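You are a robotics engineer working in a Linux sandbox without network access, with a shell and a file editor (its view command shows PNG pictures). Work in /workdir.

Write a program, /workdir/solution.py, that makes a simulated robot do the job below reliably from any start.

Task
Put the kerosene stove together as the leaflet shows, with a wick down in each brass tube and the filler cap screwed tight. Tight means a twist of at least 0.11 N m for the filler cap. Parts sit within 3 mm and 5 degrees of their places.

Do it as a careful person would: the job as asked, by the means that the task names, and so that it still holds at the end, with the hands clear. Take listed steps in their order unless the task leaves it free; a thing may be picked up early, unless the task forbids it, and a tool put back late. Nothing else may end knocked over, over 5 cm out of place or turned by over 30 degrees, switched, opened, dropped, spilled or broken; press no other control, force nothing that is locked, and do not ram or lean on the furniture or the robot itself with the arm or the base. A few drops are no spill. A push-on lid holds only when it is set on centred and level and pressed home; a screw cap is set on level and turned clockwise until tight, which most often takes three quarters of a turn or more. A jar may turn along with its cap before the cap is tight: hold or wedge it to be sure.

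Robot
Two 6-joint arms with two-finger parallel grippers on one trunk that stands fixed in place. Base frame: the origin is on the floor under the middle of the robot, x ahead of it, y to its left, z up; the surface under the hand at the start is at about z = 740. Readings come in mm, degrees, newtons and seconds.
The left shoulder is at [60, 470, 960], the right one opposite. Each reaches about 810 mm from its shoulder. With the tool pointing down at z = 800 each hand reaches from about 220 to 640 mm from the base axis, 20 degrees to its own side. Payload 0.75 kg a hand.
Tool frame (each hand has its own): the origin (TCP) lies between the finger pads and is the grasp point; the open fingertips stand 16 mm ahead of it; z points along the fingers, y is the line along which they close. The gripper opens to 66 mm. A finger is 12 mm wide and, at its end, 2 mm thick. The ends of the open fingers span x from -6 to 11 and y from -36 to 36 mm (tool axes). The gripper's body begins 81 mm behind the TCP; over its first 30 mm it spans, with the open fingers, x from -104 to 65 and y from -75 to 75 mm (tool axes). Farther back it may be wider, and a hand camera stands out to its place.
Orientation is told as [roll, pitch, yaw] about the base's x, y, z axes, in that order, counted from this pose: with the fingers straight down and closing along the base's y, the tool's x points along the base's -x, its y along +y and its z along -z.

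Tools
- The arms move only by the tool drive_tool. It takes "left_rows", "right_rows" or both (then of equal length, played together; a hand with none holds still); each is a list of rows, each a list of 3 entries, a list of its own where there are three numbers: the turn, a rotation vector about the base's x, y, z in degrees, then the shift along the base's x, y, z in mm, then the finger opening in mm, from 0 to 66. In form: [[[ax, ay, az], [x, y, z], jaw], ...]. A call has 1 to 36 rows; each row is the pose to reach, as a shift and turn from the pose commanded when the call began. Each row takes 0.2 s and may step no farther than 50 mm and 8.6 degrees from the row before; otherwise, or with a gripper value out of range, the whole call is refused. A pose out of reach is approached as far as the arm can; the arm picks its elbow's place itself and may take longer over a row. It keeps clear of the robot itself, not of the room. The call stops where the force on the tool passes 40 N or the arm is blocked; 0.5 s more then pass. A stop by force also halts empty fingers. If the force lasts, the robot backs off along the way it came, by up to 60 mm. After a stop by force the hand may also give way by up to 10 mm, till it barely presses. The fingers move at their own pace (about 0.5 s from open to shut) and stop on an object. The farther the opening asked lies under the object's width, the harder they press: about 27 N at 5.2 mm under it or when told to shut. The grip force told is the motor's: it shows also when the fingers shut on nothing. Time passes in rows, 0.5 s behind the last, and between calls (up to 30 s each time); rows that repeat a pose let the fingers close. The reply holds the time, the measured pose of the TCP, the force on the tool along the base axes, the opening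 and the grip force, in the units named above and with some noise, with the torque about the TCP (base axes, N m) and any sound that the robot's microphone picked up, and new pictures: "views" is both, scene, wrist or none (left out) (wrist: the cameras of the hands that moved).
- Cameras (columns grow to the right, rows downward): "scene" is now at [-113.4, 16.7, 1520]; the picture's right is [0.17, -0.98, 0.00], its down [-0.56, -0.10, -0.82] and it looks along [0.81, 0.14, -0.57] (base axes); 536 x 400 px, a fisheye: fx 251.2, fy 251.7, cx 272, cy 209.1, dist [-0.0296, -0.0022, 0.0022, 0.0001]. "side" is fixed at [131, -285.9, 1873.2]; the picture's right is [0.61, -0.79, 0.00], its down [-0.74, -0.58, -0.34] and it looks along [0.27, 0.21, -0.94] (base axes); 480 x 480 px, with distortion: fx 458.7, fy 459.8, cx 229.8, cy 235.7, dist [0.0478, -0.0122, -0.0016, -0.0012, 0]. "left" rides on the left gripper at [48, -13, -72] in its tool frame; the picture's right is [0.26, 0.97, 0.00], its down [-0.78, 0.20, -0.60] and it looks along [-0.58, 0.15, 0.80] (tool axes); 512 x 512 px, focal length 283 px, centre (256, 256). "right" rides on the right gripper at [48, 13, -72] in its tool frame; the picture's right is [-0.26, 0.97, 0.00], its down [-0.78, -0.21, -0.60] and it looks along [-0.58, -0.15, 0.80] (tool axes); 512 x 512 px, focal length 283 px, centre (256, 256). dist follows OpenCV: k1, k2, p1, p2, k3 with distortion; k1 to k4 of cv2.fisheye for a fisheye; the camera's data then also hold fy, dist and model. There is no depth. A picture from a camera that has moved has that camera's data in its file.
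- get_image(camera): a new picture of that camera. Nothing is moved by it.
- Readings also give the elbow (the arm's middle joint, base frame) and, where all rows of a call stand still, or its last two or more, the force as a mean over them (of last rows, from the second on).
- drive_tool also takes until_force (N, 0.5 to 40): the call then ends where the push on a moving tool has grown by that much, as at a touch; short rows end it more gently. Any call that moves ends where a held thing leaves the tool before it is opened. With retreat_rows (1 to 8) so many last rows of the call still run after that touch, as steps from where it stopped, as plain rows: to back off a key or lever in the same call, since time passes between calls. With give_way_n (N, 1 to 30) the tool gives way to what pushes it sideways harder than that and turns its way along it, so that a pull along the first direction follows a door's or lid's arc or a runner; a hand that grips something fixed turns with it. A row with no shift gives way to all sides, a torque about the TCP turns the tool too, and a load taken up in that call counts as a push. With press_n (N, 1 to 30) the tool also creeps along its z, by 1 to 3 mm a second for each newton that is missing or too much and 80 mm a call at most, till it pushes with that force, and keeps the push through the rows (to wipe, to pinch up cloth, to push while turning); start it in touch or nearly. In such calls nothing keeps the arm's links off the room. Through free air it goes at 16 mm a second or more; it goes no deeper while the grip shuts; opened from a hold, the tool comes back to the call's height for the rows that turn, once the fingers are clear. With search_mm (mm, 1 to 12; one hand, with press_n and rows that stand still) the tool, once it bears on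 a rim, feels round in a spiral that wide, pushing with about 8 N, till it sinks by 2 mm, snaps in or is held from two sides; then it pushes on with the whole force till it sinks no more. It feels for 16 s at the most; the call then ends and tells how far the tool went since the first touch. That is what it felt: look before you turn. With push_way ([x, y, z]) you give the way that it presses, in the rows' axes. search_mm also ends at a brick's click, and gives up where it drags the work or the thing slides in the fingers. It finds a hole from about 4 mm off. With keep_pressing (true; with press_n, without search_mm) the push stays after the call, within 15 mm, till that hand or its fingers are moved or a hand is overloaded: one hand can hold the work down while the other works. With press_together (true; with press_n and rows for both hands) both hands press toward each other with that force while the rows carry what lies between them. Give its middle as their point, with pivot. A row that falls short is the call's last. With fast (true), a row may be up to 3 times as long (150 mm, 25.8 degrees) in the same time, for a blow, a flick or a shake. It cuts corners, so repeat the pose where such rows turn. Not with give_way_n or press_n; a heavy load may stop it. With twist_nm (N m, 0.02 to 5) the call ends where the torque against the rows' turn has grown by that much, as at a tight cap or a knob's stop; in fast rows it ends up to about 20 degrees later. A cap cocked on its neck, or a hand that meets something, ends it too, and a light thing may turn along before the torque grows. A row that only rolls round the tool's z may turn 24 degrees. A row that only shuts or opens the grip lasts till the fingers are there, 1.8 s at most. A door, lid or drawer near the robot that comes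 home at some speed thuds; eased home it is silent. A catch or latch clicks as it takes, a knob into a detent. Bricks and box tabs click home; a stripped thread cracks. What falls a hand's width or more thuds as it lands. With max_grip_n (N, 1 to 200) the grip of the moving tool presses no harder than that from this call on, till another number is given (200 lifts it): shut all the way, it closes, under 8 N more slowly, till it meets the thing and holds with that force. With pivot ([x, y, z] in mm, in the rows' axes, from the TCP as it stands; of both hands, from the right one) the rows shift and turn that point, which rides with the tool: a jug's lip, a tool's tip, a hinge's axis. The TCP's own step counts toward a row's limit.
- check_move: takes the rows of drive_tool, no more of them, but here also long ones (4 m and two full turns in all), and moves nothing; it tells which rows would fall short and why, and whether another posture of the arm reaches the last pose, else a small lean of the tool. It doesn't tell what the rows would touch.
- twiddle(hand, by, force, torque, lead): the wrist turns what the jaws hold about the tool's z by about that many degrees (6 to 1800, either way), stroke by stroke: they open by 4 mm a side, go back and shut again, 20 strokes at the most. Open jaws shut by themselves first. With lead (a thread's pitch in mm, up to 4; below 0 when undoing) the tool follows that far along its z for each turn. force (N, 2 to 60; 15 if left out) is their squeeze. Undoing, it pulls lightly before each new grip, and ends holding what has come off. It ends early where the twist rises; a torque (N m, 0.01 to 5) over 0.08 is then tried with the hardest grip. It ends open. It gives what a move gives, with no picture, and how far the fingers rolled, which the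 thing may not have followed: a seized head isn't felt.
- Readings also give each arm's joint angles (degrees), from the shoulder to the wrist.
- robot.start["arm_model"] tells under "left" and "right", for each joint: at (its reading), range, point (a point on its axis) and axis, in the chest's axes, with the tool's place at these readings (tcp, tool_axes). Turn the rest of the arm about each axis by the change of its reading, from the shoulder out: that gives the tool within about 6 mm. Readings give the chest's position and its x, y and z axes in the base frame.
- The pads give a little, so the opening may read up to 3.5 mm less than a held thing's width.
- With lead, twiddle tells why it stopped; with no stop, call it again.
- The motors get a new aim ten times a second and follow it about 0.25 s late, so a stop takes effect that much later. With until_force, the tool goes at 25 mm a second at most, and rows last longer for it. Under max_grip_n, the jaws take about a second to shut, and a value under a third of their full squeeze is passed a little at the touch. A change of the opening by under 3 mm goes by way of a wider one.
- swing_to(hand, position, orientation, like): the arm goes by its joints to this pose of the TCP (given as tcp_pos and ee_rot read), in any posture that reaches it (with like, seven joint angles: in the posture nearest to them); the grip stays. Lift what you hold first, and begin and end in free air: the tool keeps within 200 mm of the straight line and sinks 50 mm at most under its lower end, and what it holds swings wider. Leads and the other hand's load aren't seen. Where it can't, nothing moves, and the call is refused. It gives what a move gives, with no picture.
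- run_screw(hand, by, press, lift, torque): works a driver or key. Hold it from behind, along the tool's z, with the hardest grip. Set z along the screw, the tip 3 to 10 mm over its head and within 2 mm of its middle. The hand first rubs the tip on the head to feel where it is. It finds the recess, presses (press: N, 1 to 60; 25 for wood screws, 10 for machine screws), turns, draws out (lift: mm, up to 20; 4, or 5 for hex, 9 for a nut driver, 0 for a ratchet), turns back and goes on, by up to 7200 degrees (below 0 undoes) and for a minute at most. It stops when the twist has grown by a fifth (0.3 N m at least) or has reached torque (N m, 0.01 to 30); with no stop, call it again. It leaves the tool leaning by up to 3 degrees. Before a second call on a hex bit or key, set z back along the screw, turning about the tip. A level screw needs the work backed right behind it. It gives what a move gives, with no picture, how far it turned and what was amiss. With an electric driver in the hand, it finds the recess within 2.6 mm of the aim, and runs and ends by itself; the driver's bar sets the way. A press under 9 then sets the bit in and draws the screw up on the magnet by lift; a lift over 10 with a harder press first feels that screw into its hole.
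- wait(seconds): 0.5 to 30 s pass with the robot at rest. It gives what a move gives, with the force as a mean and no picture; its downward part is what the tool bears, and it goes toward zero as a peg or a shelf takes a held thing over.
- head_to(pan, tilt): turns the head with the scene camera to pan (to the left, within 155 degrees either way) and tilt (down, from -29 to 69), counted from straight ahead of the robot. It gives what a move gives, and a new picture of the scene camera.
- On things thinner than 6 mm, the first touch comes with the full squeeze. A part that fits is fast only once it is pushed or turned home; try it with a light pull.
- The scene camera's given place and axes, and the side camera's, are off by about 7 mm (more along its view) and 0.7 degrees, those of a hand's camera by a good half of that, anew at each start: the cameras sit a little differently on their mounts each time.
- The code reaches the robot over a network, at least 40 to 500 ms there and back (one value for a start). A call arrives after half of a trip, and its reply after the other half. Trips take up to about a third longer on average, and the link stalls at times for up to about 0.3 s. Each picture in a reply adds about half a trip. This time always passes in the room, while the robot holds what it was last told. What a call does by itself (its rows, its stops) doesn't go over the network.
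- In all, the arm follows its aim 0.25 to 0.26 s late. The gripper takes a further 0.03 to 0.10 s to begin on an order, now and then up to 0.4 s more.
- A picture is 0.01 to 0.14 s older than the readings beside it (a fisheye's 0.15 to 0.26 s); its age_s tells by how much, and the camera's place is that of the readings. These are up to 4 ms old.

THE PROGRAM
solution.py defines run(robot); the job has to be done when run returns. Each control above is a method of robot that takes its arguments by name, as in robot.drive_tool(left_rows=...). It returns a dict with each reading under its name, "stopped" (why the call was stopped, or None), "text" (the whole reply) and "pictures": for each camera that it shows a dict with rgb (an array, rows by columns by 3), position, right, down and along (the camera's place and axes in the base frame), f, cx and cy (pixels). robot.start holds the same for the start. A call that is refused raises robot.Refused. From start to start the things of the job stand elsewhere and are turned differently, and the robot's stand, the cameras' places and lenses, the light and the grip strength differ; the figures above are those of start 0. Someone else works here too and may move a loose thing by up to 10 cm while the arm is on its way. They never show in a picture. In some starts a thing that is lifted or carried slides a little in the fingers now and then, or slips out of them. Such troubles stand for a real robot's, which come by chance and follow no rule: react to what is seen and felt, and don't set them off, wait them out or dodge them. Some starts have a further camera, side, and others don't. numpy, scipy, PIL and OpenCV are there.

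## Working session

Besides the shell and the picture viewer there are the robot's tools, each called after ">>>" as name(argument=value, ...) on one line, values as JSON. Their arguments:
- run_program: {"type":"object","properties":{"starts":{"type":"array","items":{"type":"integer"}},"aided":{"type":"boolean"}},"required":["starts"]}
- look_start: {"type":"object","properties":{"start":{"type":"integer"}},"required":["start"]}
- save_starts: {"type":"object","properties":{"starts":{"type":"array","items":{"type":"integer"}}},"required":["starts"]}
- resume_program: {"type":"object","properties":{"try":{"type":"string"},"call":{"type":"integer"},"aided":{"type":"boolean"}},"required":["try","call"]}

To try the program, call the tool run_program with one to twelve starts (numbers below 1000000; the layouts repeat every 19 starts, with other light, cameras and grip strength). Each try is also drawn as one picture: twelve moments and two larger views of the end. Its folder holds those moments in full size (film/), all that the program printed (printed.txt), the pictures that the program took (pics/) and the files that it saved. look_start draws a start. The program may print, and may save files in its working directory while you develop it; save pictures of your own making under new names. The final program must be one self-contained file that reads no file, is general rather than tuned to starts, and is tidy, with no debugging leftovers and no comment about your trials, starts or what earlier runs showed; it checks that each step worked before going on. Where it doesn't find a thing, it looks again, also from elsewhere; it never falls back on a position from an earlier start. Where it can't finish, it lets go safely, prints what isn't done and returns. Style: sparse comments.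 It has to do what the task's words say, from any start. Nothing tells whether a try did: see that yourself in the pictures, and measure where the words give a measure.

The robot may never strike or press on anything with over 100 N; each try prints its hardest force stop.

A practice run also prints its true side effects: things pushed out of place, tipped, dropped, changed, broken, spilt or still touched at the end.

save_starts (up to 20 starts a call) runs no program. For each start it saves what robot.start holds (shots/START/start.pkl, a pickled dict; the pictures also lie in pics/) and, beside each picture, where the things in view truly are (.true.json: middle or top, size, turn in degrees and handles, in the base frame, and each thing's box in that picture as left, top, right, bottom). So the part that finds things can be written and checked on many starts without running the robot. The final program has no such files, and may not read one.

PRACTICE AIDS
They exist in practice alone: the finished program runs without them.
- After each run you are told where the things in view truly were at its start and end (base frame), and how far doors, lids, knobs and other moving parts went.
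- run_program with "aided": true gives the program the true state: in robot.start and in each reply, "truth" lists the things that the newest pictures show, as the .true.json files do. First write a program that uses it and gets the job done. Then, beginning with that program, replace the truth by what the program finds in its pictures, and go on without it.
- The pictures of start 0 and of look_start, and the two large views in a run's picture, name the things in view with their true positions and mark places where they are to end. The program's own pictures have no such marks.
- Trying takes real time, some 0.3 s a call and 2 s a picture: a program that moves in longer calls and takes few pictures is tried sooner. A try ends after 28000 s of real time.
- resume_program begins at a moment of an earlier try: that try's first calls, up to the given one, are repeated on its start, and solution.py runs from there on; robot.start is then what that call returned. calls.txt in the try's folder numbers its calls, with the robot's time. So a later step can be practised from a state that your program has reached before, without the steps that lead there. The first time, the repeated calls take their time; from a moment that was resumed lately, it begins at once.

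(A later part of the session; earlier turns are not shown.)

```bash
cd /workdir; wc -l src/*; cat src/a_geom* src/b_edges* src/c_shapes*
```

```text
  139 src/a_geom.py
  274 src/b_edges.py
   76 src/c_shapes.py
   70 src/d_hand.py
   52 src/e_filter.py
  157 src/f_arm.py
  166 src/g_world.py
  114 src/h_motion.py
  156 src/i_search.py
  188 src/j_plan.py
  200 src/k_steps.py
  134 src/l_job.py
 1726 total
"""Assembles the kerosene stove: filler cap, six wicks, two sleeves, heat shield, pan support.

Units are mm and degrees. Edge models of the parts are fitted to the pictures, and one Kalman
filter turns the fits into the places of the parts and the errors of arms and cameras.
"""
import collections
import contextlib
import copy
import functools
import itertools
import math

import cv2
import numpy as np
from scipy.optimize import linear_sum_assignment
from scipy.spatial.transform import Rotation

inv, norm = np.linalg.inv, np.linalg.norm


# ---------------------------------------------------------------- poses

def turn(axis, angle):
    c, s = math.cos(math.radians(angle)), math.sin(math.radians(angle))
    i, j = (axis + 1) % 3, (axis + 2) % 3
    rot = np.eye(3)
    rot[i, i], rot[i, j], rot[j, i], rot[j, j] = c, -s, s, c
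    return rot


def pose(rot=None, place=(0, 0, 0)):
    result = np.eye(4)
    if rot is not None:
        result[:3, :3] = rot
    result[:3, 3] = place
    return result


def shift(x=0.0, y=0.0, z=0.0):
    return pose(None, (x, y, z))


def spin(angle):
    return pose(turn(2, angle))


def to_pose(vector):
    return pose(cv2.Rodrigues(np.radians(np.array(vector[:3], float)))[0], vector[3:])


def to_vector(frame):
    return np.r_[Rotation.from_matrix(frame[:3, :3]).as_rotvec(degrees=True), frame[:3, 3]]


def apply(frame, points):
    return np.asarray(points) @ frame[:3, :3].T + frame[:3, 3]


def unit(vectors):
    return vectors / (norm(vectors, axis=-1, keepdims=True) + 1e-12)


def polar(radius, angle, z=0.0):
    return np.array([radius * math.cos(math.radians(angle)), radius * math.sin(math.radians(angle)), z])


def bearing(vector):
    return math.degrees(math.atan2(vector[1], vector[0]))


def wrap(angle, period=360.0):
    return (angle + period / 2) % period - period / 2


def first(pair):
    return pair[0]


def lean(frame):
    return math.degrees(math.acos(np.clip(frame[2, 2], -1, 1)))


DOWN = np.diag([-1.0, 1.0, -1.0])


def pointing(place, yaw, tilt):
    """Tool pose with the fingers down, leaning by tilt toward the direction yaw."""
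    return pose(turn(2, yaw) @ turn(1, -tilt) @ DOWN, place)


# ---------------------------------------------------------------- arm kinematics

AXES = (2, 1, 1, 0, 1, 0)
UPPER_ARM, FOREARM, HAND = np.array([59.55, 0, 300]), 300.0, 199.7
LINKS = np.array([(0, 0, 0), (0, 0, 0), UPPER_ARM, (FOREARM, 0, 0), (0, 0, 0), (0, 0, 0)])
FLANGE = np.array([[0, 0, 1], [0, 1, 0], [-1, 0, 0.0]])
LOW, HIGH = np.array([-150, -60, 14, -110, 12, -168]), np.array([150, 66, 160, 110, 121, 168])
REACH = 594.0


def chain(shoulder, q):
    """Tool pose, joint places and joint axes."""
    rot, place, places, axes = np.eye(3), shoulder, [], []
    for axis, link, angle in zip(AXES, LINKS, q - np.array([0, 0, 90, 0, 0, 0])):
        place = place + rot @ link
        rot = rot @ turn(axis, angle)
        places.append(place)
        axes.append(rot[:, axis])
    return pose(rot @ FLANGE, place + HAND * rot[:, 0]), np.array(places), np.array(axes)


def solve(shoulder, tool, farthest=605.3):
    """Joint angles for a tool pose, elbow up; the wrist is drawn in where it is too far."""
    wrist = tool[:3, 3] - HAND * tool[:3, 2] - shoulder
    upper = norm(UPPER_ARM)
    span = np.clip(norm(wrist), 50, farthest)
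    rise = math.degrees(math.atan2(wrist[2], math.hypot(wrist[0], wrist[1])))
    at_shoulder = math.degrees(math.acos((span ** 2 + upper ** 2 - FOREARM ** 2) / (2 * span * upper)))
    at_wrist = math.degrees(math.acos((span ** 2 + FOREARM ** 2 - upper ** 2) / (2 * span * FOREARM)))
    q0 = bearing(wrist)
    q1 = bearing(UPPER_ARM[::2]) - rise - at_shoulder
    q2 = at_wrist - rise - q1 + 90
    rest = (turn(2, q0) @ turn(1, q1 + q2 - 90)).T @ tool[:3, :3] @ FLANGE.T
    return np.array([q0, q1, q2, bearing((-rest[2, 0], rest[1, 0])),
                     math.degrees(math.acos(np.clip(rest[0, 0], -1, 1))), bearing((rest[0, 2], rest[0, 1]))])


def gravity_load(q):
    """Torque of the arm's own weight on each joint, in N m."""
    tool, places, axes = chain(np.zeros(3), q)
    masses = ((places[2] / 2, 0.8, 2), ((places[2] + places[3]) / 2, 0.8, 3),
              (apply(tool, (-10, 0, -125)), 0.9, 6))
    load = np.zeros(6)
    for centre, mass, joints in masses:
        arm = centre - places[:joints]
        load[:joints] += 0.00981 * mass * (arm[:, 0] * axes[:joints, 1] - arm[:, 1] * axes[:joints, 0])
    return load


# ---------------------------------------------------------------- edge models

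# How the inside of an edge differs from its outside, as weights on log red, green and blue.
ANY, COOL, DARK, PALE, BRASS = range(5)
CONTRAST = np.array([(0, 0, 0), (-1, 0, 1), (-0.6, -0.2, 0.2), (-0.1, 0.3, 0.7), (-0.7, 1.7, -1)], np.float32)
UNSIGNED = np.array([(0.3, 0.4, 0.2), (0.6, 0, -0.6), (-0.3, 0.6, -0.3)], np.float32)


def edges(points, tangents, kind, radius=0.0, facing=(0, 0, 0)):
    """Rows of place, tangent, facing, radius and kind. Seen from outside, the inside is on the left."""
    rows = np.zeros((len(points), 11))
    rows[:, :3], rows[:, 3:6], rows[:, 6:9], rows[:, 9], rows[:, 10] = points, tangents, facing, radius, kind
    return rows


def ring(centre, r, z, count, kind=ANY, side=0, bead=0.0, hole=False):
    """A level circle; side 1 keeps the near part and -1 the far part."""
    out = np.array([polar(1, a) for a in (np.arange(count) + 0.5) * 360 / count])
    tangents = np.cross((0, 0, -1 if hole else 1), out)
    return edges(out * r + (centre[0], centre[1], z), tangents, kind, bead, side * out)


def wall(centre, r, low, high, count, kind=ANY):
    """Both outlines of an upright cylinder."""
    points = np.linspace((centre[0], centre[1], low), (centre[0], centre[1], high), count)
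    return np.vstack([edges(points, (0, 0, way), kind, r) for way in (1, -1)])


def line(start, end, count, kind=ANY, facing=(0, 0, 0)):
    start, end = np.array(start, float), np.array(end, float)
    steps = (np.arange(count)[:, None] + 0.5) / count
    return edges(start + steps * (end - start), unit(end - start), kind, 0, facing)


def solid(centre, r, low, high, bore=0.0):
    return centre[0], centre[1], r, low, high, bore


def hidden(points, eye, solids):
    """Which points lie behind one of the upright cylinders."""
    if not len(solids):
        return np.zeros(len(points), bool)
    x, y, r, low, high, bore = np.array(solids, float).T
    ray = eye - points
    dx, dy = points[:, :1] - x, points[:, 1:2] - y
    a = ray[:, :1] ** 2 + ray[:, 1:2] ** 2 + 1e-9
    b = dx * ray[:, :1] + dy * ray[:, 1:2]
    ends = (np.array([low + 0.4, high - 0.4])[:, None] - points[:, 2:]) / (ray[:, 2:] + 1e-9)
    enter, leave = np.maximum(ends.min(0), 0.005), np.minimum(ends.max(0), 1)
    nearest = np.clip(-b / a, enter, leave)
    closest, *farthest = (dx * dx + dy * dy + t * (2 * b + t * a) for t in (nearest, enter, leave))
    inner = np.minimum(bore + 0.4, r - 0.4)
    return ((enter < leave) & (closest < (r - 0.4) ** 2) & (np.maximum(*farthest) > inner ** 2)).any(1)


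def move_solids(frame, solids):
    """Upright cylinders around the moved ones."""
    result, sine = [], norm(frame[:2, 2]) * (lean(frame) > 5)
    for x, y, r, low, high, bore in solids:
        foot, top = apply(frame, [(x, y, low), (x, y, high)])
        result.append(solid((foot + top) / 2, math.hypot(r, sine * (high - low) / 2), min(foot[2], top[2]) - sine * r,
                            max(foot[2], top[2]) + sine * r, 0 if sine else bore))
    return result


class Shape:
    """Edges, the solids that hide edges, and the body that the hands keep clear of."""

    def __init__(self, rows, solids=(), body=None):
        self.rows, self.solids, self.body = np.vstack(rows), list(solids), list(body or solids)
        self.height = self.rows[:, 2].max()

    def rests(self):
        """How a round thing can lie on the table: upright, on its side and on its head."""
        side = shift(z=self.body[0][2]) @ pose(turn(1, 90)) @ shift(z=-self.height / 2)
        return np.eye(4), side, shift(z=self.height) @ pose(turn(1, 180))

    def carrying(self, frame, other):
        rows = other.rows.copy()
        rows[:, :9] = (rows[:, :9].reshape(-1, 3) @ frame[:3, :3].T).reshape(-1, 9)
        rows[:, :3] += frame[:3, 3]
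        rows[np.isin(rows[:, 10], (COOL, DARK)), 10] = ANY
        gloom = [solid(MIDDLE, bore - 2, low, 0.6 * high) for _, _, _, low, high, bore in other.solids if bore > 20 < high]
        return Shape([self.rows, rows], self.solids + move_solids(frame, other.solids + gloom))

    def outline(self, eye):
        """The rows with round parts moved out to their outline, and which of them face the eye."""
        rows = self.rows.copy()
        rows[(rows[:, 5] == 0) & (rows[:, 2] > eye[2]), 3:9] *= -1  # level edges seen from below
        points, tangents, radius = rows[:, :3], rows[:, 3:6], rows[:, 9:10]
        sight = eye - points
        across = sight - tangents * (sight * tangents).sum(1, keepdims=True)
        sine = radius / (norm(across, axis=1, keepdims=True) + 1e-9)
        across = unit(across)
        points += radius * (sine * across + np.sqrt(np.maximum(1 - sine ** 2, 0)) * np.cross(tangents, across))
        shown = ((sight * rows[:, 6:9]).sum(1) >= 0) & (sine[:, 0] < 0.9)
        return rows, shown & ~hidden(points, eye, self.solids)


# ---------------------------------------------------------------- pictures

class Picture:
    def __init__(self, data):
        left, _, right = np.linalg.svd(np.array([data["right"], data["down"], data["along"]], float).T)
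        self.camera = pose(left @ right, data["position"])
        self.focal = np.array([data["f"], data.get("fy", data["f"])], np.float32)
        self.centre = np.array([data["cx"], data["cy"]], np.float32) - 0.5
        self.fisheye = np.array(data["dist"], np.float32) if "fish" in str(data.get("model")) else None
        self.log = np.log(np.asarray(data["rgb"], np.float32)[..., :3] + 10)
        self.free = np.pad(np.ones(np.subtract(self.log.shape[:2], 8), np.uint8), 4)
        self.slopes = {}

    def project(self, points):
        flat, depth = points[..., :2], points[..., 2:]
        if self.fisheye is None:
            return np.where(depth > 5, flat / np.maximum(depth, 5), 99) * self.focal + self.centre
        off_axis = np.hypot(flat[..., :1], flat[..., 1:]) + 1e-6
        angle = np.arctan2(off_axis, depth)
        bend = 1 + sum(k * angle ** (2 * i + 2) for i, k in enumerate(self.fisheye))
        return flat / off_axis * angle * bend * self.focal + self.centre

    def trace(self, frame, rows):
        """Pixels of edge points, and the unit normals toward their inside."""
        pixels = self.project(apply(frame, rows[:, :3]))
        along = unit(self.project(apply(frame, rows[:, :3] + 0.1 * rows[:, 3:6])) - pixels)
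        return pixels, np.c_[along[:, 1], -along[:, 0]]

    @staticmethod
    def sample(image, pixels):
        pixels = np.clip(pixels, -9, 9999).astype(np.float32)
        return cv2.remap(image, pixels, None, cv2.INTER_LINEAR)

    def open_at(self, pixels):
        return self.sample(self.free, pixels[None])[0] > 0

    def strength(self, pixels, normals, kinds, blur, signed):
        """How well the picture shows each edge, for several sets of pixels at once."""
        if blur not in self.slopes:
            smooth = cv2.GaussianBlur(self.log, (0, 0), blur)
            self.slopes[blur] = [cv2.Sobel(smooth, -1, x, 1 - x, scale=math.hypot(blur, 1) / 8) for x in (1, 0)]
        dx, dy = (self.sample(slope, pixels) for slope in self.slopes[blur])
        nx, ny = normals.T.astype(np.float32)[..., None]
        across, along = dx * nx + dy * ny, dx * ny - dy * nx
        plain, stray = (np.sqrt(cv2.transform(cv2.transform(g, UNSIGNED) ** 2, np.ones((1, 3))))
                        .reshape(pixels.shape[:2]) for g in (across, along))
        if signed:
            coloured = np.einsum("mnc,nc->mn", across, CONTRAST[kinds])
            plain = np.where(kinds == ANY, plain, np.maximum(coloured, 0.15 * plain))
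        return plain - 0.5 * stray


def saturate(strength):
    strength = np.maximum(strength, 0) ** 2
    return strength / (strength + 0.05 ** 2)


class Fit:
    """One guess at the pose of a shape in a camera's frame, drawn onto the picture's edges."""

    def __init__(self, picture, shape, frame, spread, signed, screens=()):
        self.picture, self.shape, self.signed, self.screens = picture, shape, signed, screens
        self.prior, self.frame, self.spread = frame, frame, spread
        self.score, self.count, self.support = 0.0, 0, 0.0
        self.information, self.pull = np.zeros((6, 6)), np.zeros(6)

    def visible(self):
        rows, shown = self.shape.outline(inv(self.frame)[:3, 3])
        points = apply(self.frame, rows[:, :3])
        shown &= self.picture.open_at(self.picture.project(points))
        for back, solids in self.screens:
            shown &= ~hidden(apply(back, points), back[:3, 3], solids)
        return rows[shown]

    def flow(self, rows):
        """Pixel motion of each point for each of the six small moves of the shape."""
        here = self.picture.project(apply(self.frame, rows[:, :3]))
        return np.stack([self.picture.project(apply(self.frame @ to_pose(move), rows[:, :3])) - here
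                         for move in 0.01 * np.eye(6)], -1) / 0.01

    def freedom(self, rows):
        """The moves of one sigma that shift the edges independently, and by how many pixels they do."""
        values, vectors = np.linalg.eigh(self.spread)
        root = vectors * np.sqrt(np.maximum(values, 0))
        motion = np.einsum("nij,ni->nj", self.flow(rows), self.picture.trace(self.frame, rows)[1]) @ root
        _, sizes, ways = np.linalg.svd(motion / math.sqrt(len(rows) / 2), full_matrices=False)
        return ways @ root.T, sizes

    def scan(self, step, reach=2.7, keep=4, budget=6000, points=160):
        """Scores a grid of poses within the spread; returns (score, pose) of the best peaks."""
        rows = self.visible()
        if len(rows) < 8:
            return []
        rows = rows[np.linspace(0, len(rows) - 1, min(len(rows), points)).astype(int)]
        normals = self.picture.trace(self.frame, rows)[1]
        ways, sizes = self.freedom(rows)
        while np.prod(2 * np.round(reach * sizes / step) + 1) > budget:
            step *= 1.1
        ticks = [np.arange(-n, n + 1) * step / (s + 1e-9) for s, n in zip(sizes, np.round(reach * sizes / step))]
        grid = np.stack(np.meshgrid(*ticks), -1).reshape(-1, 6)
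        moves = grid @ ways
        rots = (self.frame[:3, :3] @ Rotation.from_rotvec(moves[:, :3], degrees=True).as_matrix()).astype(np.float32)
        places = apply(self.frame, moves[:, 3:]).astype(np.float32)
        points = rows[:, :3].astype(np.float32) @ rots.transpose(0, 2, 1) + places[:, None]
        pixels = self.picture.project(points)
        found = self.picture.strength(pixels, normals, rows[:, 10].astype(int), max(1, round(step / 2)), self.signed)
        free = self.picture.sample(self.picture.free, pixels)
        scores = (saturate(found) * free).sum(1) / np.maximum(free.sum(1), 0.7 * len(rows))
        peaks = []
        while len(peaks) < keep and scores.max() > 0:
            best = scores.argmax()
            peaks.append((scores[best], self.frame @ to_pose(moves[best])))
            scores[norm((grid - grid[best]) * sizes, axis=1) < 2.5 * step] = 0
        return peaks

    def refine(self, ranges=(5, 3, 3, 2, 2)):
        """Draws the edges in, allowing for a common offset, as contrast makes things look fatter or thinner."""
        stiffness = np.pad(inv(self.spread + 1e-6 * np.eye(6)), (0, 1)) + np.diag([0] * 6 + [2.0])
        for span in ranges:
            rows = self.visible()
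            if len(rows) < 8:
                self.score, self.count, self.support = 0.0, 0, 0.0
                return self
            pixels, normals = self.picture.trace(self.frame, rows)
            offsets = np.arange(-span, span + 0.1, 0.5)
            found = self.picture.strength(pixels + offsets[:, None, None] * normals, normals,
                                          rows[:, 10].astype(int), 0.7 if span < 5 else 1, self.signed)
            peak = (found[1:-1] >= found[:-2]) & (found[1:-1] > found[2:])
            worth = peak * saturate(found[1:-1]) * np.exp(-(offsets[1:-1, None] / span) ** 2)
            best, each = worth.argmax(0) + 1, np.arange(len(rows))
            before, top, after = (found[best + i, each] for i in (-1, 0, 1))
            miss = offsets[best] + 0.25 * np.clip((before - after) / (before - 2 * top + after - 1e-9), -1, 1)
            trust = saturate(top) * peak.any(0)
            slope = np.c_[np.einsum("nij,ni->nj", self.flow(rows), normals), np.ones(len(rows))]
            away, move = np.r_[to_vector(inv(self.prior) @ self.frame), 0], np.zeros(7)
            for _ in range(3):
                weight = trust / (1 + ((miss - slope @ move) / (0.35 * span)) ** 2) ** 2
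                information, pull = slope.T @ (slope * weight[:, None]), slope.T @ (weight * miss)
                move = np.linalg.solve(information + stiffness, pull - stiffness @ away)
            share = information[:6, 6] / (information + stiffness)[6, 6]
            self.information = information[:6, :6] - np.outer(share, information[6, :6])
            self.pull = pull[:6] - share * pull[6] - self.information @ move[:6]
            self.frame = self.frame @ to_pose(move[:6])
            self.support = float((trust * np.exp(-((miss - slope @ move) / 1.2) ** 2)).sum())
            self.count, self.score = len(rows), self.support / len(rows)
        return self

    def turned(self, angle):
        other = copy.copy(self)
        other.prior = other.frame = self.frame @ spin(angle)
        other.spread = play(0.3, 0.3, 3, 1, 1, 1)
        return other

    def merit(self):
        """Edges that are found speak for a fit, and those that are missing against it."""
        return self.support - 0.35 * self.count

    def surprise(self):
        away = to_vector(inv(self.prior) @ self.frame)
        return float(away @ np.linalg.solve(self.spread + 1e-6 * np.eye(6), away))


def best_fit(guess, reach=2.7):
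    rows = guess.visible()
    blur = guess.freedom(rows)[1][2] if len(rows) >= 8 else 0
    wide = [span for span in (20, 16, 12, 8) if span < 8 * blur]
    fits = []
    for i, (_, peak) in enumerate(guess.scan(2.5, reach, 4 + len(wide))):
        for ranges in [wide] + [[]] * (len(wide) > 0 and i < 3):
            fits.append(copy.copy(guess))
            fits[-1].frame = peak
            fits[-1].refine(ranges + [5, 3])
    return max(fits, key=lambda fit: fit.score - 0.004 * fit.surprise(), default=guess).refine((3, 2, 2))


# ---------------------------------------------------------------- the stove's parts

MIDDLE = (0, 0)
NECK = polar(91.2, 0)
POST_ANGLES = (60, 180, 300)
POSTS = [polar(91.2, a) for a in POST_ANGLES]
TUBES = [polar(33.7, 30 + 60 * i) for i in range(6)]
HOLES = [np.array([x, y, 0.0]) for x in (-36, 0, 36) for y in (-20, 20)]


def tank_shape():
    rows = [ring(MIDDLE, 113, 50.4, 60, COOL, -1), ring(MIDDLE, 113, 50.4, 40, ANY, 1), ring(MIDDLE, 106.9, 56.3, 50),
            ring(MIDDLE, 112.2, 0, 70, COOL, 1), ring(MIDDLE, 66.4, 93.1, 50, ANY, -1),
            ring(MIDDLE, 66.4, 90, 50, ANY, 1), ring(MIDDLE, 56.3, 101.9, 40), ring(MIDDLE, 59.7, 99.9, 30, ANY, 1),
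            ring(MIDDLE, 41.5, 101.9, 30), ring(MIDDLE, 44.8, 99.9, 24, ANY, 1), ring(MIDDLE, 19.9, 103, 24),
            ring(NECK, 7.7, 72.2, 14, BRASS, hole=True), ring(NECK, 10.9, 71.1, 20, BRASS, -1),
            wall(NECK, 10.9, 59, 69, 4, BRASS), ring(NECK, 10.9, 56.3, 16, BRASS, 1)]
    deck = [solid(MIDDLE, 106.9, 0, 56.3), solid(NECK, 10.9, 56, 71.1)]
    solids = [solid(MIDDLE, 110, 0, 50.4), solid(MIDDLE, 66.4, 90, 93.1), solid(MIDDLE, 56.3, 93, 101.9, 56.3),
              solid(MIDDLE, 41.5, 93, 101.9, 41.5), solid(MIDDLE, 19.9, 93, 103)]
    for tube in TUBES:
        rows += [ring(tube, 7.45, 103.8, 10), ring(tube, 5.2, 102.8, 8)]
        solids.append(solid(tube, 7.45, 56, 103.8, 5.2))
    for post in POSTS:
        rows += [wall(post, 7.24, 62, 186, 14, DARK), wall(post, 3.8, 193, 199, 3, DARK), ring(post, 7.24, 190, 8)]
        solids += [solid(post, 7.24, 56, 190), solid(post, 3.8, 190, 201)]
    return Shape(rows, deck + solids, solids)


def cap_shape():
    return Shape([ring(MIDDLE, 13.1, 14.5, 44, BRASS, -1, 1.5), wall(MIDDLE, 14.6, 2, 13, 5, BRASS),
                  ring(MIDDLE, 14.6, 0.2, 44, BRASS, 1), ring(MIDDLE, 11, 0.3, 24, DARK)], [solid(MIDDLE, 14.4, 0, 15)])


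def wick_shape():
    return Shape([wall(MIDDLE, 4.8, 3, 53, 14, PALE), ring(MIDDLE, 2.85, 54, 10, PALE, -1, 2),
                  ring(MIDDLE, 2.85, 2, 10, PALE, 1, 2)], [solid(MIDDLE, 4.7, 1.5, 54.5)])


def block_shape():
    rows, corners = [ring(hole, 6, 26, 10, DARK) for hole in HOLES], [(54, -37), (54, 37), (-54, 37), (-54, -37)]
    for start, end in zip(corners, corners[1:] + corners[:1]):
        out = (end[1] - start[1], start[0] - end[0], 0)
        rows += [line((*start, 26), (*end, 26), 9), line((*start, 0), (*end, 0), 5, ANY, out)]
    return Shape(rows, [solid(hole, 16, 0, 26.3) for hole in HOLES], [solid((x, 0), 46, 0, 26) for x in (-27, 27)])


def narrow_shape():
    return Shape([ring(MIDDLE, 27.7, 72.9, 48, COOL, -1), ring(MIDDLE, 27.7, 71.8, 40, ANY, 1),
                  wall(MIDDLE, 23.7, 4, 68, 14, COOL), ring(MIDDLE, 23.8, 0.4, 40, COOL, 1)],
                 [solid(MIDDLE, 23.7, 0, 71.2), solid(MIDDLE, 27.7, 71.2, 72.9)])


def wide_shape():
    return Shape([ring(MIDDLE, 48.15, 76, 72, ANY, -1), ring(MIDDLE, 46.2, 76, 72, ANY, 1),
                  wall(MIDDLE, 47.6, 6, 70, 16, COOL), ring(MIDDLE, 48.3, 0.7, 72, COOL, 1),
                  ring(MIDDLE, 46.2, 0.7, 48, COOL, -1, hole=True)], [solid(MIDDLE, 46.5, 0, 75, 46.5)])


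def shield_shape():
    return Shape([ring(MIDDLE, 62.7, 92, 72, ANY, -1), ring(MIDDLE, 61, 92, 72, ANY, 1),
                  ring(MIDDLE, 61, 88.2, 48, COOL, -1), ring(MIDDLE, 62.7, 88.2, 48, COOL, 1, hole=True),
                  wall(MIDDLE, 62, 6, 86, 16, COOL), ring(MIDDLE, 62.3, 4.4, 72, COOL, 1),
                  ring(MIDDLE, 61, 4.4, 48, COOL, -1, hole=True)], [solid(MIDDLE, 61.2, 0, 91, 61.2)])


def support_shape():
    rows = [ring(MIDDLE, 78.6, 4.7, 60, DARK, -1), ring(MIDDLE, 78.6, 0, 60, DARK, 1),
            ring(MIDDLE, 67.5, 4.7, 60, DARK, 1, hole=True), ring(MIDDLE, 67.5, 0, 60, DARK, -1, hole=True)]
    eyes = [solid(post, 11.3, 0, 8) for post in POSTS]
    for post in POSTS:
        rows += [ring(post, 11.3, 8.1, 18, DARK, -1), ring(post, 11.3, 0, 18, DARK, 1), ring(post, 4.55, 8.1, 8)]
    for angle in range(30, 360, 60):
        a, b, c, d = apply(spin(angle), [(42, -1.7, 22), (76.8, -1.7, 22), (76.8, 1.7, 22), (42, 1.7, 22)])
        rows += [line(a, b, 5, DARK, polar(1, angle + 90)), line(c, d, 5, DARK, polar(1, angle - 90))]
    return Shape(rows, eyes + [solid(MIDDLE, 78.6, 0, 4.7, 67.5)], eyes + [solid(MIDDLE, 79, 0, 22)])
```

```bash
cd /workdir; cat src/d_hand* src/e_filter* src/f_arm*
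```

```text
# ---------------------------------------------------------------- the hand

PAD = np.array([3.5, 0, 7.0])


def camera_mount(side):
    right = unit(np.array([-0.2556 * side, 0.9668, 0]))
    along = np.array([-0.5773, -0.1526 * side, 0.8021])
    along = unit(along - right * (along @ right))
    return pose(np.c_[right, np.cross(along, right), along], (48.4, 12.7 * side, -72.45))


def finger_shape(opening):
    rows = []
    for way in (1, -1):
        for start, end, count in (((16.4, 16.1, -19), (9.95, 3.3, 12), 18), ((8.5, 0, 13.7), (1.3, -0.2, 13.4), 8),
                                  ((-0.2, -0.1, 12), (-17, 4.55, -35), 18)):
            ends = [(x, way * (opening / 2 + y), z) for x, y, z in (start, end)]
            rows.append(line(*ends[::way], count, DARK))
    return Shape(rows)


# Cross sections of a finger: z, lowest and highest x, thickness.
FINGER = np.array([(15, 0, 10, 2.5), (-28, -15, 18.5, 20), (-50, -23, 25, 42), (-80, -23, 25, 42)])
# Rail, wrist, housing and camera: their spans in x, y and z.
HAND_BOXES = [((-28, 28), (-76, 76), (-110, -78)), ((-38, 38), (-38, 38), (-250, -110)),
              ((-112, -30), (-30, 30), (-145, -100)), ((28, 72), (-30, 30), (-115, -65))]


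def finger_corners(section, opening, way):
    z, low, high, thick = section
    return [(x, way * (opening / 2 + y), z) for x in (low, high) for y in (0, thick)]


def cover_hand(picture, tool_in_camera, opening, boxes=()):
    pieces = [finger_corners(FINGER[k], opening, way) + finger_corners(FINGER[k + 1], opening, way)
              for way in (1, -1) for k in range(3)]
    for corners in pieces + [list(itertools.product(*box)) for box in boxes]:
        points = apply(tool_in_camera, corners)
        points[:, 2] = np.maximum(points[:, 2], 6)
        hull = cv2.convexHull(np.round(picture.project(points)).astype(np.int32))
        cv2.fillConvexPoly(picture.free, hull, 0)
        cv2.polylines(picture.free, [hull], True, 0, 7)


def hand_balls(side, opening):
    """Balls (x, y, z, r) that cover fingers, rail, housing, wrist and camera."""
    balls = []
    for way, z in itertools.product((1, -1), (15, 8, 0, -10, -20, -30, -42, -55, -68)):
        section = [np.interp(-z, -FINGER[:, 0], column) for column in FINGER.T]
        section[3] = min(section[3], 28)
        balls += [(*corner, 0.5) for corner in finger_corners(section, opening, way)]
        balls.append(((section[1] + section[2]) / 2, way * (opening / 2 + section[3]), z, 0.5))
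    balls += [(x, y, z, 8) for x in (-20, 0, 20) for y in np.linspace(-68, 68, 11) for z in (-86, -102)]
    balls += [(x, y, z, 10) for x in range(-102, -20, 18) for y in (-17, 17) for z in (-110, -135)]
    balls += [(0, 0, z, 38) for z in (-125, -155, -185, -210)]
    balls += [(56, 15 * side, -82, 15), (40, 10 * side, -100, 16)]
    return np.array(balls, float)


def gap(balls, solids):
    """Least distance between balls and upright cylinders."""
    x, y, r, low, high, bore = np.asarray(solids, float).T
    out = np.hypot(balls[:, :1] - x, balls[:, 1:2] - y)
    out = np.maximum(out - r, np.where(bore > 0, bore - out, -r))
    up = np.maximum(low - balls[:, 2:3], balls[:, 2:3] - high)
    distance = np.hypot(np.maximum(out, 0), np.maximum(up, 0)) + np.minimum(np.maximum(out, up), 0)
    return float((distance - balls[:, 3:]).min())


# ---------------------------------------------------------------- what is known

TABLE = 740.0


def play(*sigmas):
    return np.diag(np.square(sigmas, dtype=float))


class Filter:
    """Kalman filter whose users each claim a slice of the state."""

    def __init__(self):
        self.x, self.cov = np.zeros(0), np.zeros((0, 0))

    def claim(self, sigmas):
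        part = slice(len(self.x), len(self.x) + len(sigmas))
        self.x, self.cov = np.pad(self.x, (0, len(sigmas))), np.pad(self.cov, (0, len(sigmas)))
        self.fade(part, 0, sigmas)
        return part

    def fade(self, part, kept, sigmas):
        self.x[part] *= kept
        self.cov[part] *= kept
        self.cov[:, part] *= kept
        self.cov[part, part] += play(*sigmas) * (1 - kept ** 2)

    def linearize(self, predict, parts, x):
        frame = predict(x)
        back, slope = inv(frame), np.zeros((6, len(x)))
        for i in itertools.chain(*(range(part.start, part.stop) for part in parts)):
            nudged = x.copy()
            nudged[i] += 1e-3
            step = back @ predict(nudged)
            slope[:, i] = np.r_[np.degrees([step[2, 1], step[0, 2], step[1, 0]]), step[:3, 3]] / 1e-3
        return frame, slope

    def expect(self, predict, parts):
        frame, slope = self.linearize(predict, parts, self.x)
        return frame, slope @ self.cov @ slope.T

    def update(self, predict, parts, fit):
        soften = inv(np.eye(6) + fit.information @ np.diag([0.1, 0.1, 0.1, 0.15, 0.15, 0.15]) ** 2)
        information, pull, x = soften @ fit.information, soften @ fit.pull, self.x
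        for _ in range(3):
            frame, slope = self.linearize(predict, parts, x)
            gain = self.cov @ slope.T @ inv(np.eye(6) + information @ slope @ self.cov @ slope.T)
            x = self.x + gain @ (pull - information @ (to_vector(inv(fit.frame) @ frame) + slope @ (self.x - x)))
        cov = self.cov - gain @ information @ slope @ self.cov
        self.x, self.cov = x, (cov + cov.T) / 2


# ---------------------------------------------------------------- an arm

class Arm:
    """Moves in true poses: it allows for the calibration error, the sag and the joints' friction."""
    WANDER = (0.25, 0.25, 0.25, 0.8, 0.8, 0.8)

    def __init__(self, robot, name, belief):
        self.robot, self.name, self.belief = robot, name, belief
        self.side = 1 if name == "right" else -1
        signs = np.array([self.side, 1, 1, self.side, 1, self.side])
        angles = np.delete(robot.start[name + "_joint angles"], 2) * signs
        self.shoulder = np.round((robot.start[name + "_tcp_pos"] - chain(np.zeros(3), angles)[0][:3, 3]) / 5) * 5
        self.errors = belief.claim([2] * 6 + [0, 0.15, 0.2, 1, 1, 0] + [0.3, 0.3, 0.3, 2, 2, 2])
        self.mount = belief.claim([0.35, 0.35, 0.35, 2.5, 2.5, 4.2])
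        self.wander = belief.claim(self.WANDER)
        self.parts = [self.errors, self.mount, self.wander]
        self.q, self.jaw, self.held = angles, 66.0, None
        self.band = np.r_[np.zeros(6), 0.3, 0.85, 0.5, 0.15, 0.2, 0.2]
        self.band_cov = play(*[0.5] * 6, 0.1, 0.15, 0.1, 0.05, 0.05, 0.05, *[0] * 6)
        self.read(robot.start)
        self.guess_aim()

    def guess_aim(self):
        """Rows count from the pose last commanded, which is known only roughly at the start and after a stop."""
        self.aim = self.command(self.q, 0)
        self.band_cov[12:], self.band_cov[:, 12:] = 0, 0
        self.band_cov[12:, 12:] = play(1.2, 1.2, 1.2, 3, 3, 6)

    def read(self, reply):
        rot = Rotation.from_euler("xyz", reply[self.name + "_ee_rot"], degrees=True).as_matrix() @ DOWN
        self.read_pose(pose(rot, reply[self.name + "_tcp_pos"]))
        self.opening = reply[self.name + "_opening"]

    def read_pose(self, tool):
        q = solve(self.shoulder, tool)
        self.belief.fade(self.wander, math.exp(-norm((q - self.q) * (1, 1, 1, 0.5, 0.5, 0.5)) / 50), self.WANDER)
        self.q = q

    def tool(self, q=None, x=None):
        q, x = self.q if q is None else q, self.belief.x if x is None else x
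        offsets, bending, base = x[self.errors].reshape(3, 6)
        reach = chain(np.zeros(3), q + offsets + bending * (gravity_load(q) - (0, 6.5, 3.8, 0, 0, 0)))[0]
        return shift(*self.shoulder) @ to_pose(base) @ reach @ to_pose(x[self.wander])

    def camera(self, x=None):
        """The camera in the tool's frame."""
        return camera_mount(self.side) @ to_pose((self.belief.x if x is None else x)[self.mount])

    def joints(self, tool, rounds=3):
        """The readings at which the hand truly stands at this pose."""
        q = solve(self.shoulder, tool)
        for _ in range(rounds):
            q = solve(self.shoulder, chain(self.shoulder, q)[0] @ inv(self.tool(q)) @ tool, REACH + 7)
        return q

    def command(self, q, way):
        sag = gravity_load(q) * (0, 0.13, 0.16, 0.3, 0.3, 0)
        return chain(self.shoulder, q - sag + self.band[:6] + way * self.band[6:])[0]

    def send(self, aims, **options):
        """Plays tool poses as rows; returns why they were cut short, if they were."""
        for start in range(0, len(aims), 36):
            batch = aims[start:start + 36]
            rows = [[Rotation.from_matrix(aim[:3, :3] @ self.aim[:3, :3].T).as_rotvec(degrees=True).tolist(),
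                     (aim[:3, 3] - self.aim[:3, 3]).tolist(), float(self.jaw)] for aim in batch]
            reply = self.robot.drive_tool(**{self.name + "_rows": rows}, **options)
            self.read(reply)
            self.aim = batch[-1]
            if reply["stopped"] or "out of reach" in reply["text"]:
                self.guess_aim()
                return reply["stopped"] or "out of reach"
        return None

    def follow(self, path, pace=30.0, touching=False, **options):
        """Runs through joint poses, pushing each joint past its friction and relaxing it at the end."""
        steps, last = [], self.q
        for q in path:
            move = to_vector(inv(chain(self.shoulder, last)[0]) @ chain(self.shoulder, q)[0])
            size = max(norm(move[3:]), 6 * norm(move[:3]), 6 * np.abs(q - last).max())
            steps += list(np.linspace(last, q, int(size / pace) + 2)[1:])
            last = q
        before = steps[-2] if len(steps) > 1 else self.q
        steps[-1:] = [before + 0.6 * (last - before), before + 0.9 * (last - before), last]
        aims, way, previous, start = [], np.zeros(6), self.q, self.q
        for q in steps:
            moving = np.abs(q - previous) > 0.025
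            way, previous = np.where(moving, np.sign(q - previous), way), np.where(moving, q, previous)
            aims.append(self.command(q, way))
        aims += [aims[-1], self.command(last, 0.75 * way)]
        stopped = self.send(self.limit(aims), **options)
        if not stopped and not touching:
            self.learn(way, last - self.q, norm(last - start))
        return stopped

    def limit(self, aims):
        """Splits steps that are too long for one row."""
        result, last = [], self.aim
        for aim in aims:
            move = to_vector(inv(last) @ aim)
            pieces = int(max(norm(move[:3]) / 8, norm(move[3:]) / 46)) + 1
            result += [last @ to_pose(move * i / pieces) for i in range(1, pieces)] + [aim]
            last = aim
        return result

    def learn(self, way, short, travel):
        """Updates each joint's dead band, and the pose last commanded, from what a move fell short by."""
        self.band_cov[:12, :12] += np.diag(np.repeat(np.hypot((0.015, 0.002), (0.004 * travel, 0.0002 * travel)), 6) ** 2)
        tool, places, axes = chain(self.shoulder, self.q)
        to_joints = inv(np.c_[axes, np.radians(np.cross(axes, tool[:3, 3] - places))].T)
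        noise = to_joints @ play(0.25, 0.25, 0.25, 0.6, 0.6, 0.6) @ to_joints.T
        moved = way != 0
        sense = np.c_[np.eye(6), np.diag(way), to_joints][moved]
        gain = self.band_cov @ sense.T @ inv(sense @ self.band_cov @ sense.T + noise[moved][:, moved])
        change = gain @ short[moved] / max(1, np.abs(short[:3]).max() / 2)
        self.band_cov -= gain @ sense @ self.band_cov
        self.band += change[:12]
        self.band[6:] = np.clip(self.band[6:], 0.05, 1.4)
        self.aim = pose(to_pose(-change[12:])[:3, :3] @ self.aim[:3, :3], self.aim[:3, 3] - change[15:])

    def straight(self, goal, start=None):
        start = self.tool() if start is None else start
        rotation = Rotation.from_matrix(goal[:3, :3] @ start[:3, :3].T).as_rotvec()
        move = goal[:3, 3] - start[:3, 3]
        pieces = int(max(norm(move) / 20, np.degrees(norm(rotation)) / 6)) + 1
        return [self.joints(pose(Rotation.from_rotvec(rotation * t).as_matrix() @ start[:3, :3],
                                 start[:3, 3] + move * t)) for t in np.arange(1, pieces + 1) / pieces]

    def settle(self, goal, within=0.6, tries=5):
        """Corrects until the readings put the hand at the goal; height and turn matter less."""
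        for _ in range(tries):
            tool = self.tool()
            miss, turned = goal[:3, 3] - tool[:3, 3], norm(to_vector(inv(goal) @ tool)[:3])
            if norm(miss[:2]) < within and abs(miss[2]) < 2.5 * within and turned < 0.5 + within:
                return True
            self.follow(self.straight(goal), 10)
        return False

    def set_jaw(self, opening):
        self.jaw = opening
        self.send([self.aim] * 3)

    def columns(self, q):
        """Upright cylinders that cover forearm, hand and load, and all the air above them."""
        tool, places = self.tool(q), chain(self.shoulder, q)[1]
        hand = apply(tool, [(0, 0, -15), (0, 42, -90), (0, -42, -90), (35, 0, -90), (-75, 0, -120), (0, 0, -140)])
        solids = [solid(place, 42, place[2] - 42, 0) for place in (*hand, *np.linspace(places[2], places[4], 6))]
        if self.held:
            solids += move_solids(tool @ self.held.local(), self.held.shape.body)
        return [solid((x, y), r, low, 2000) for x, y, r, low, _, _ in solids]

    def strain(self, tool):
        """Zero for an easy pose, over one for a pose out of reach."""
        q = self.joints(tool, 1)
        span = norm(chain(np.zeros(3), q)[1][-1])
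        return max(0, 1 + (span - REACH) / 40, 1 - min((q - LOW).min(), (HIGH - q).min()) / 15)
```

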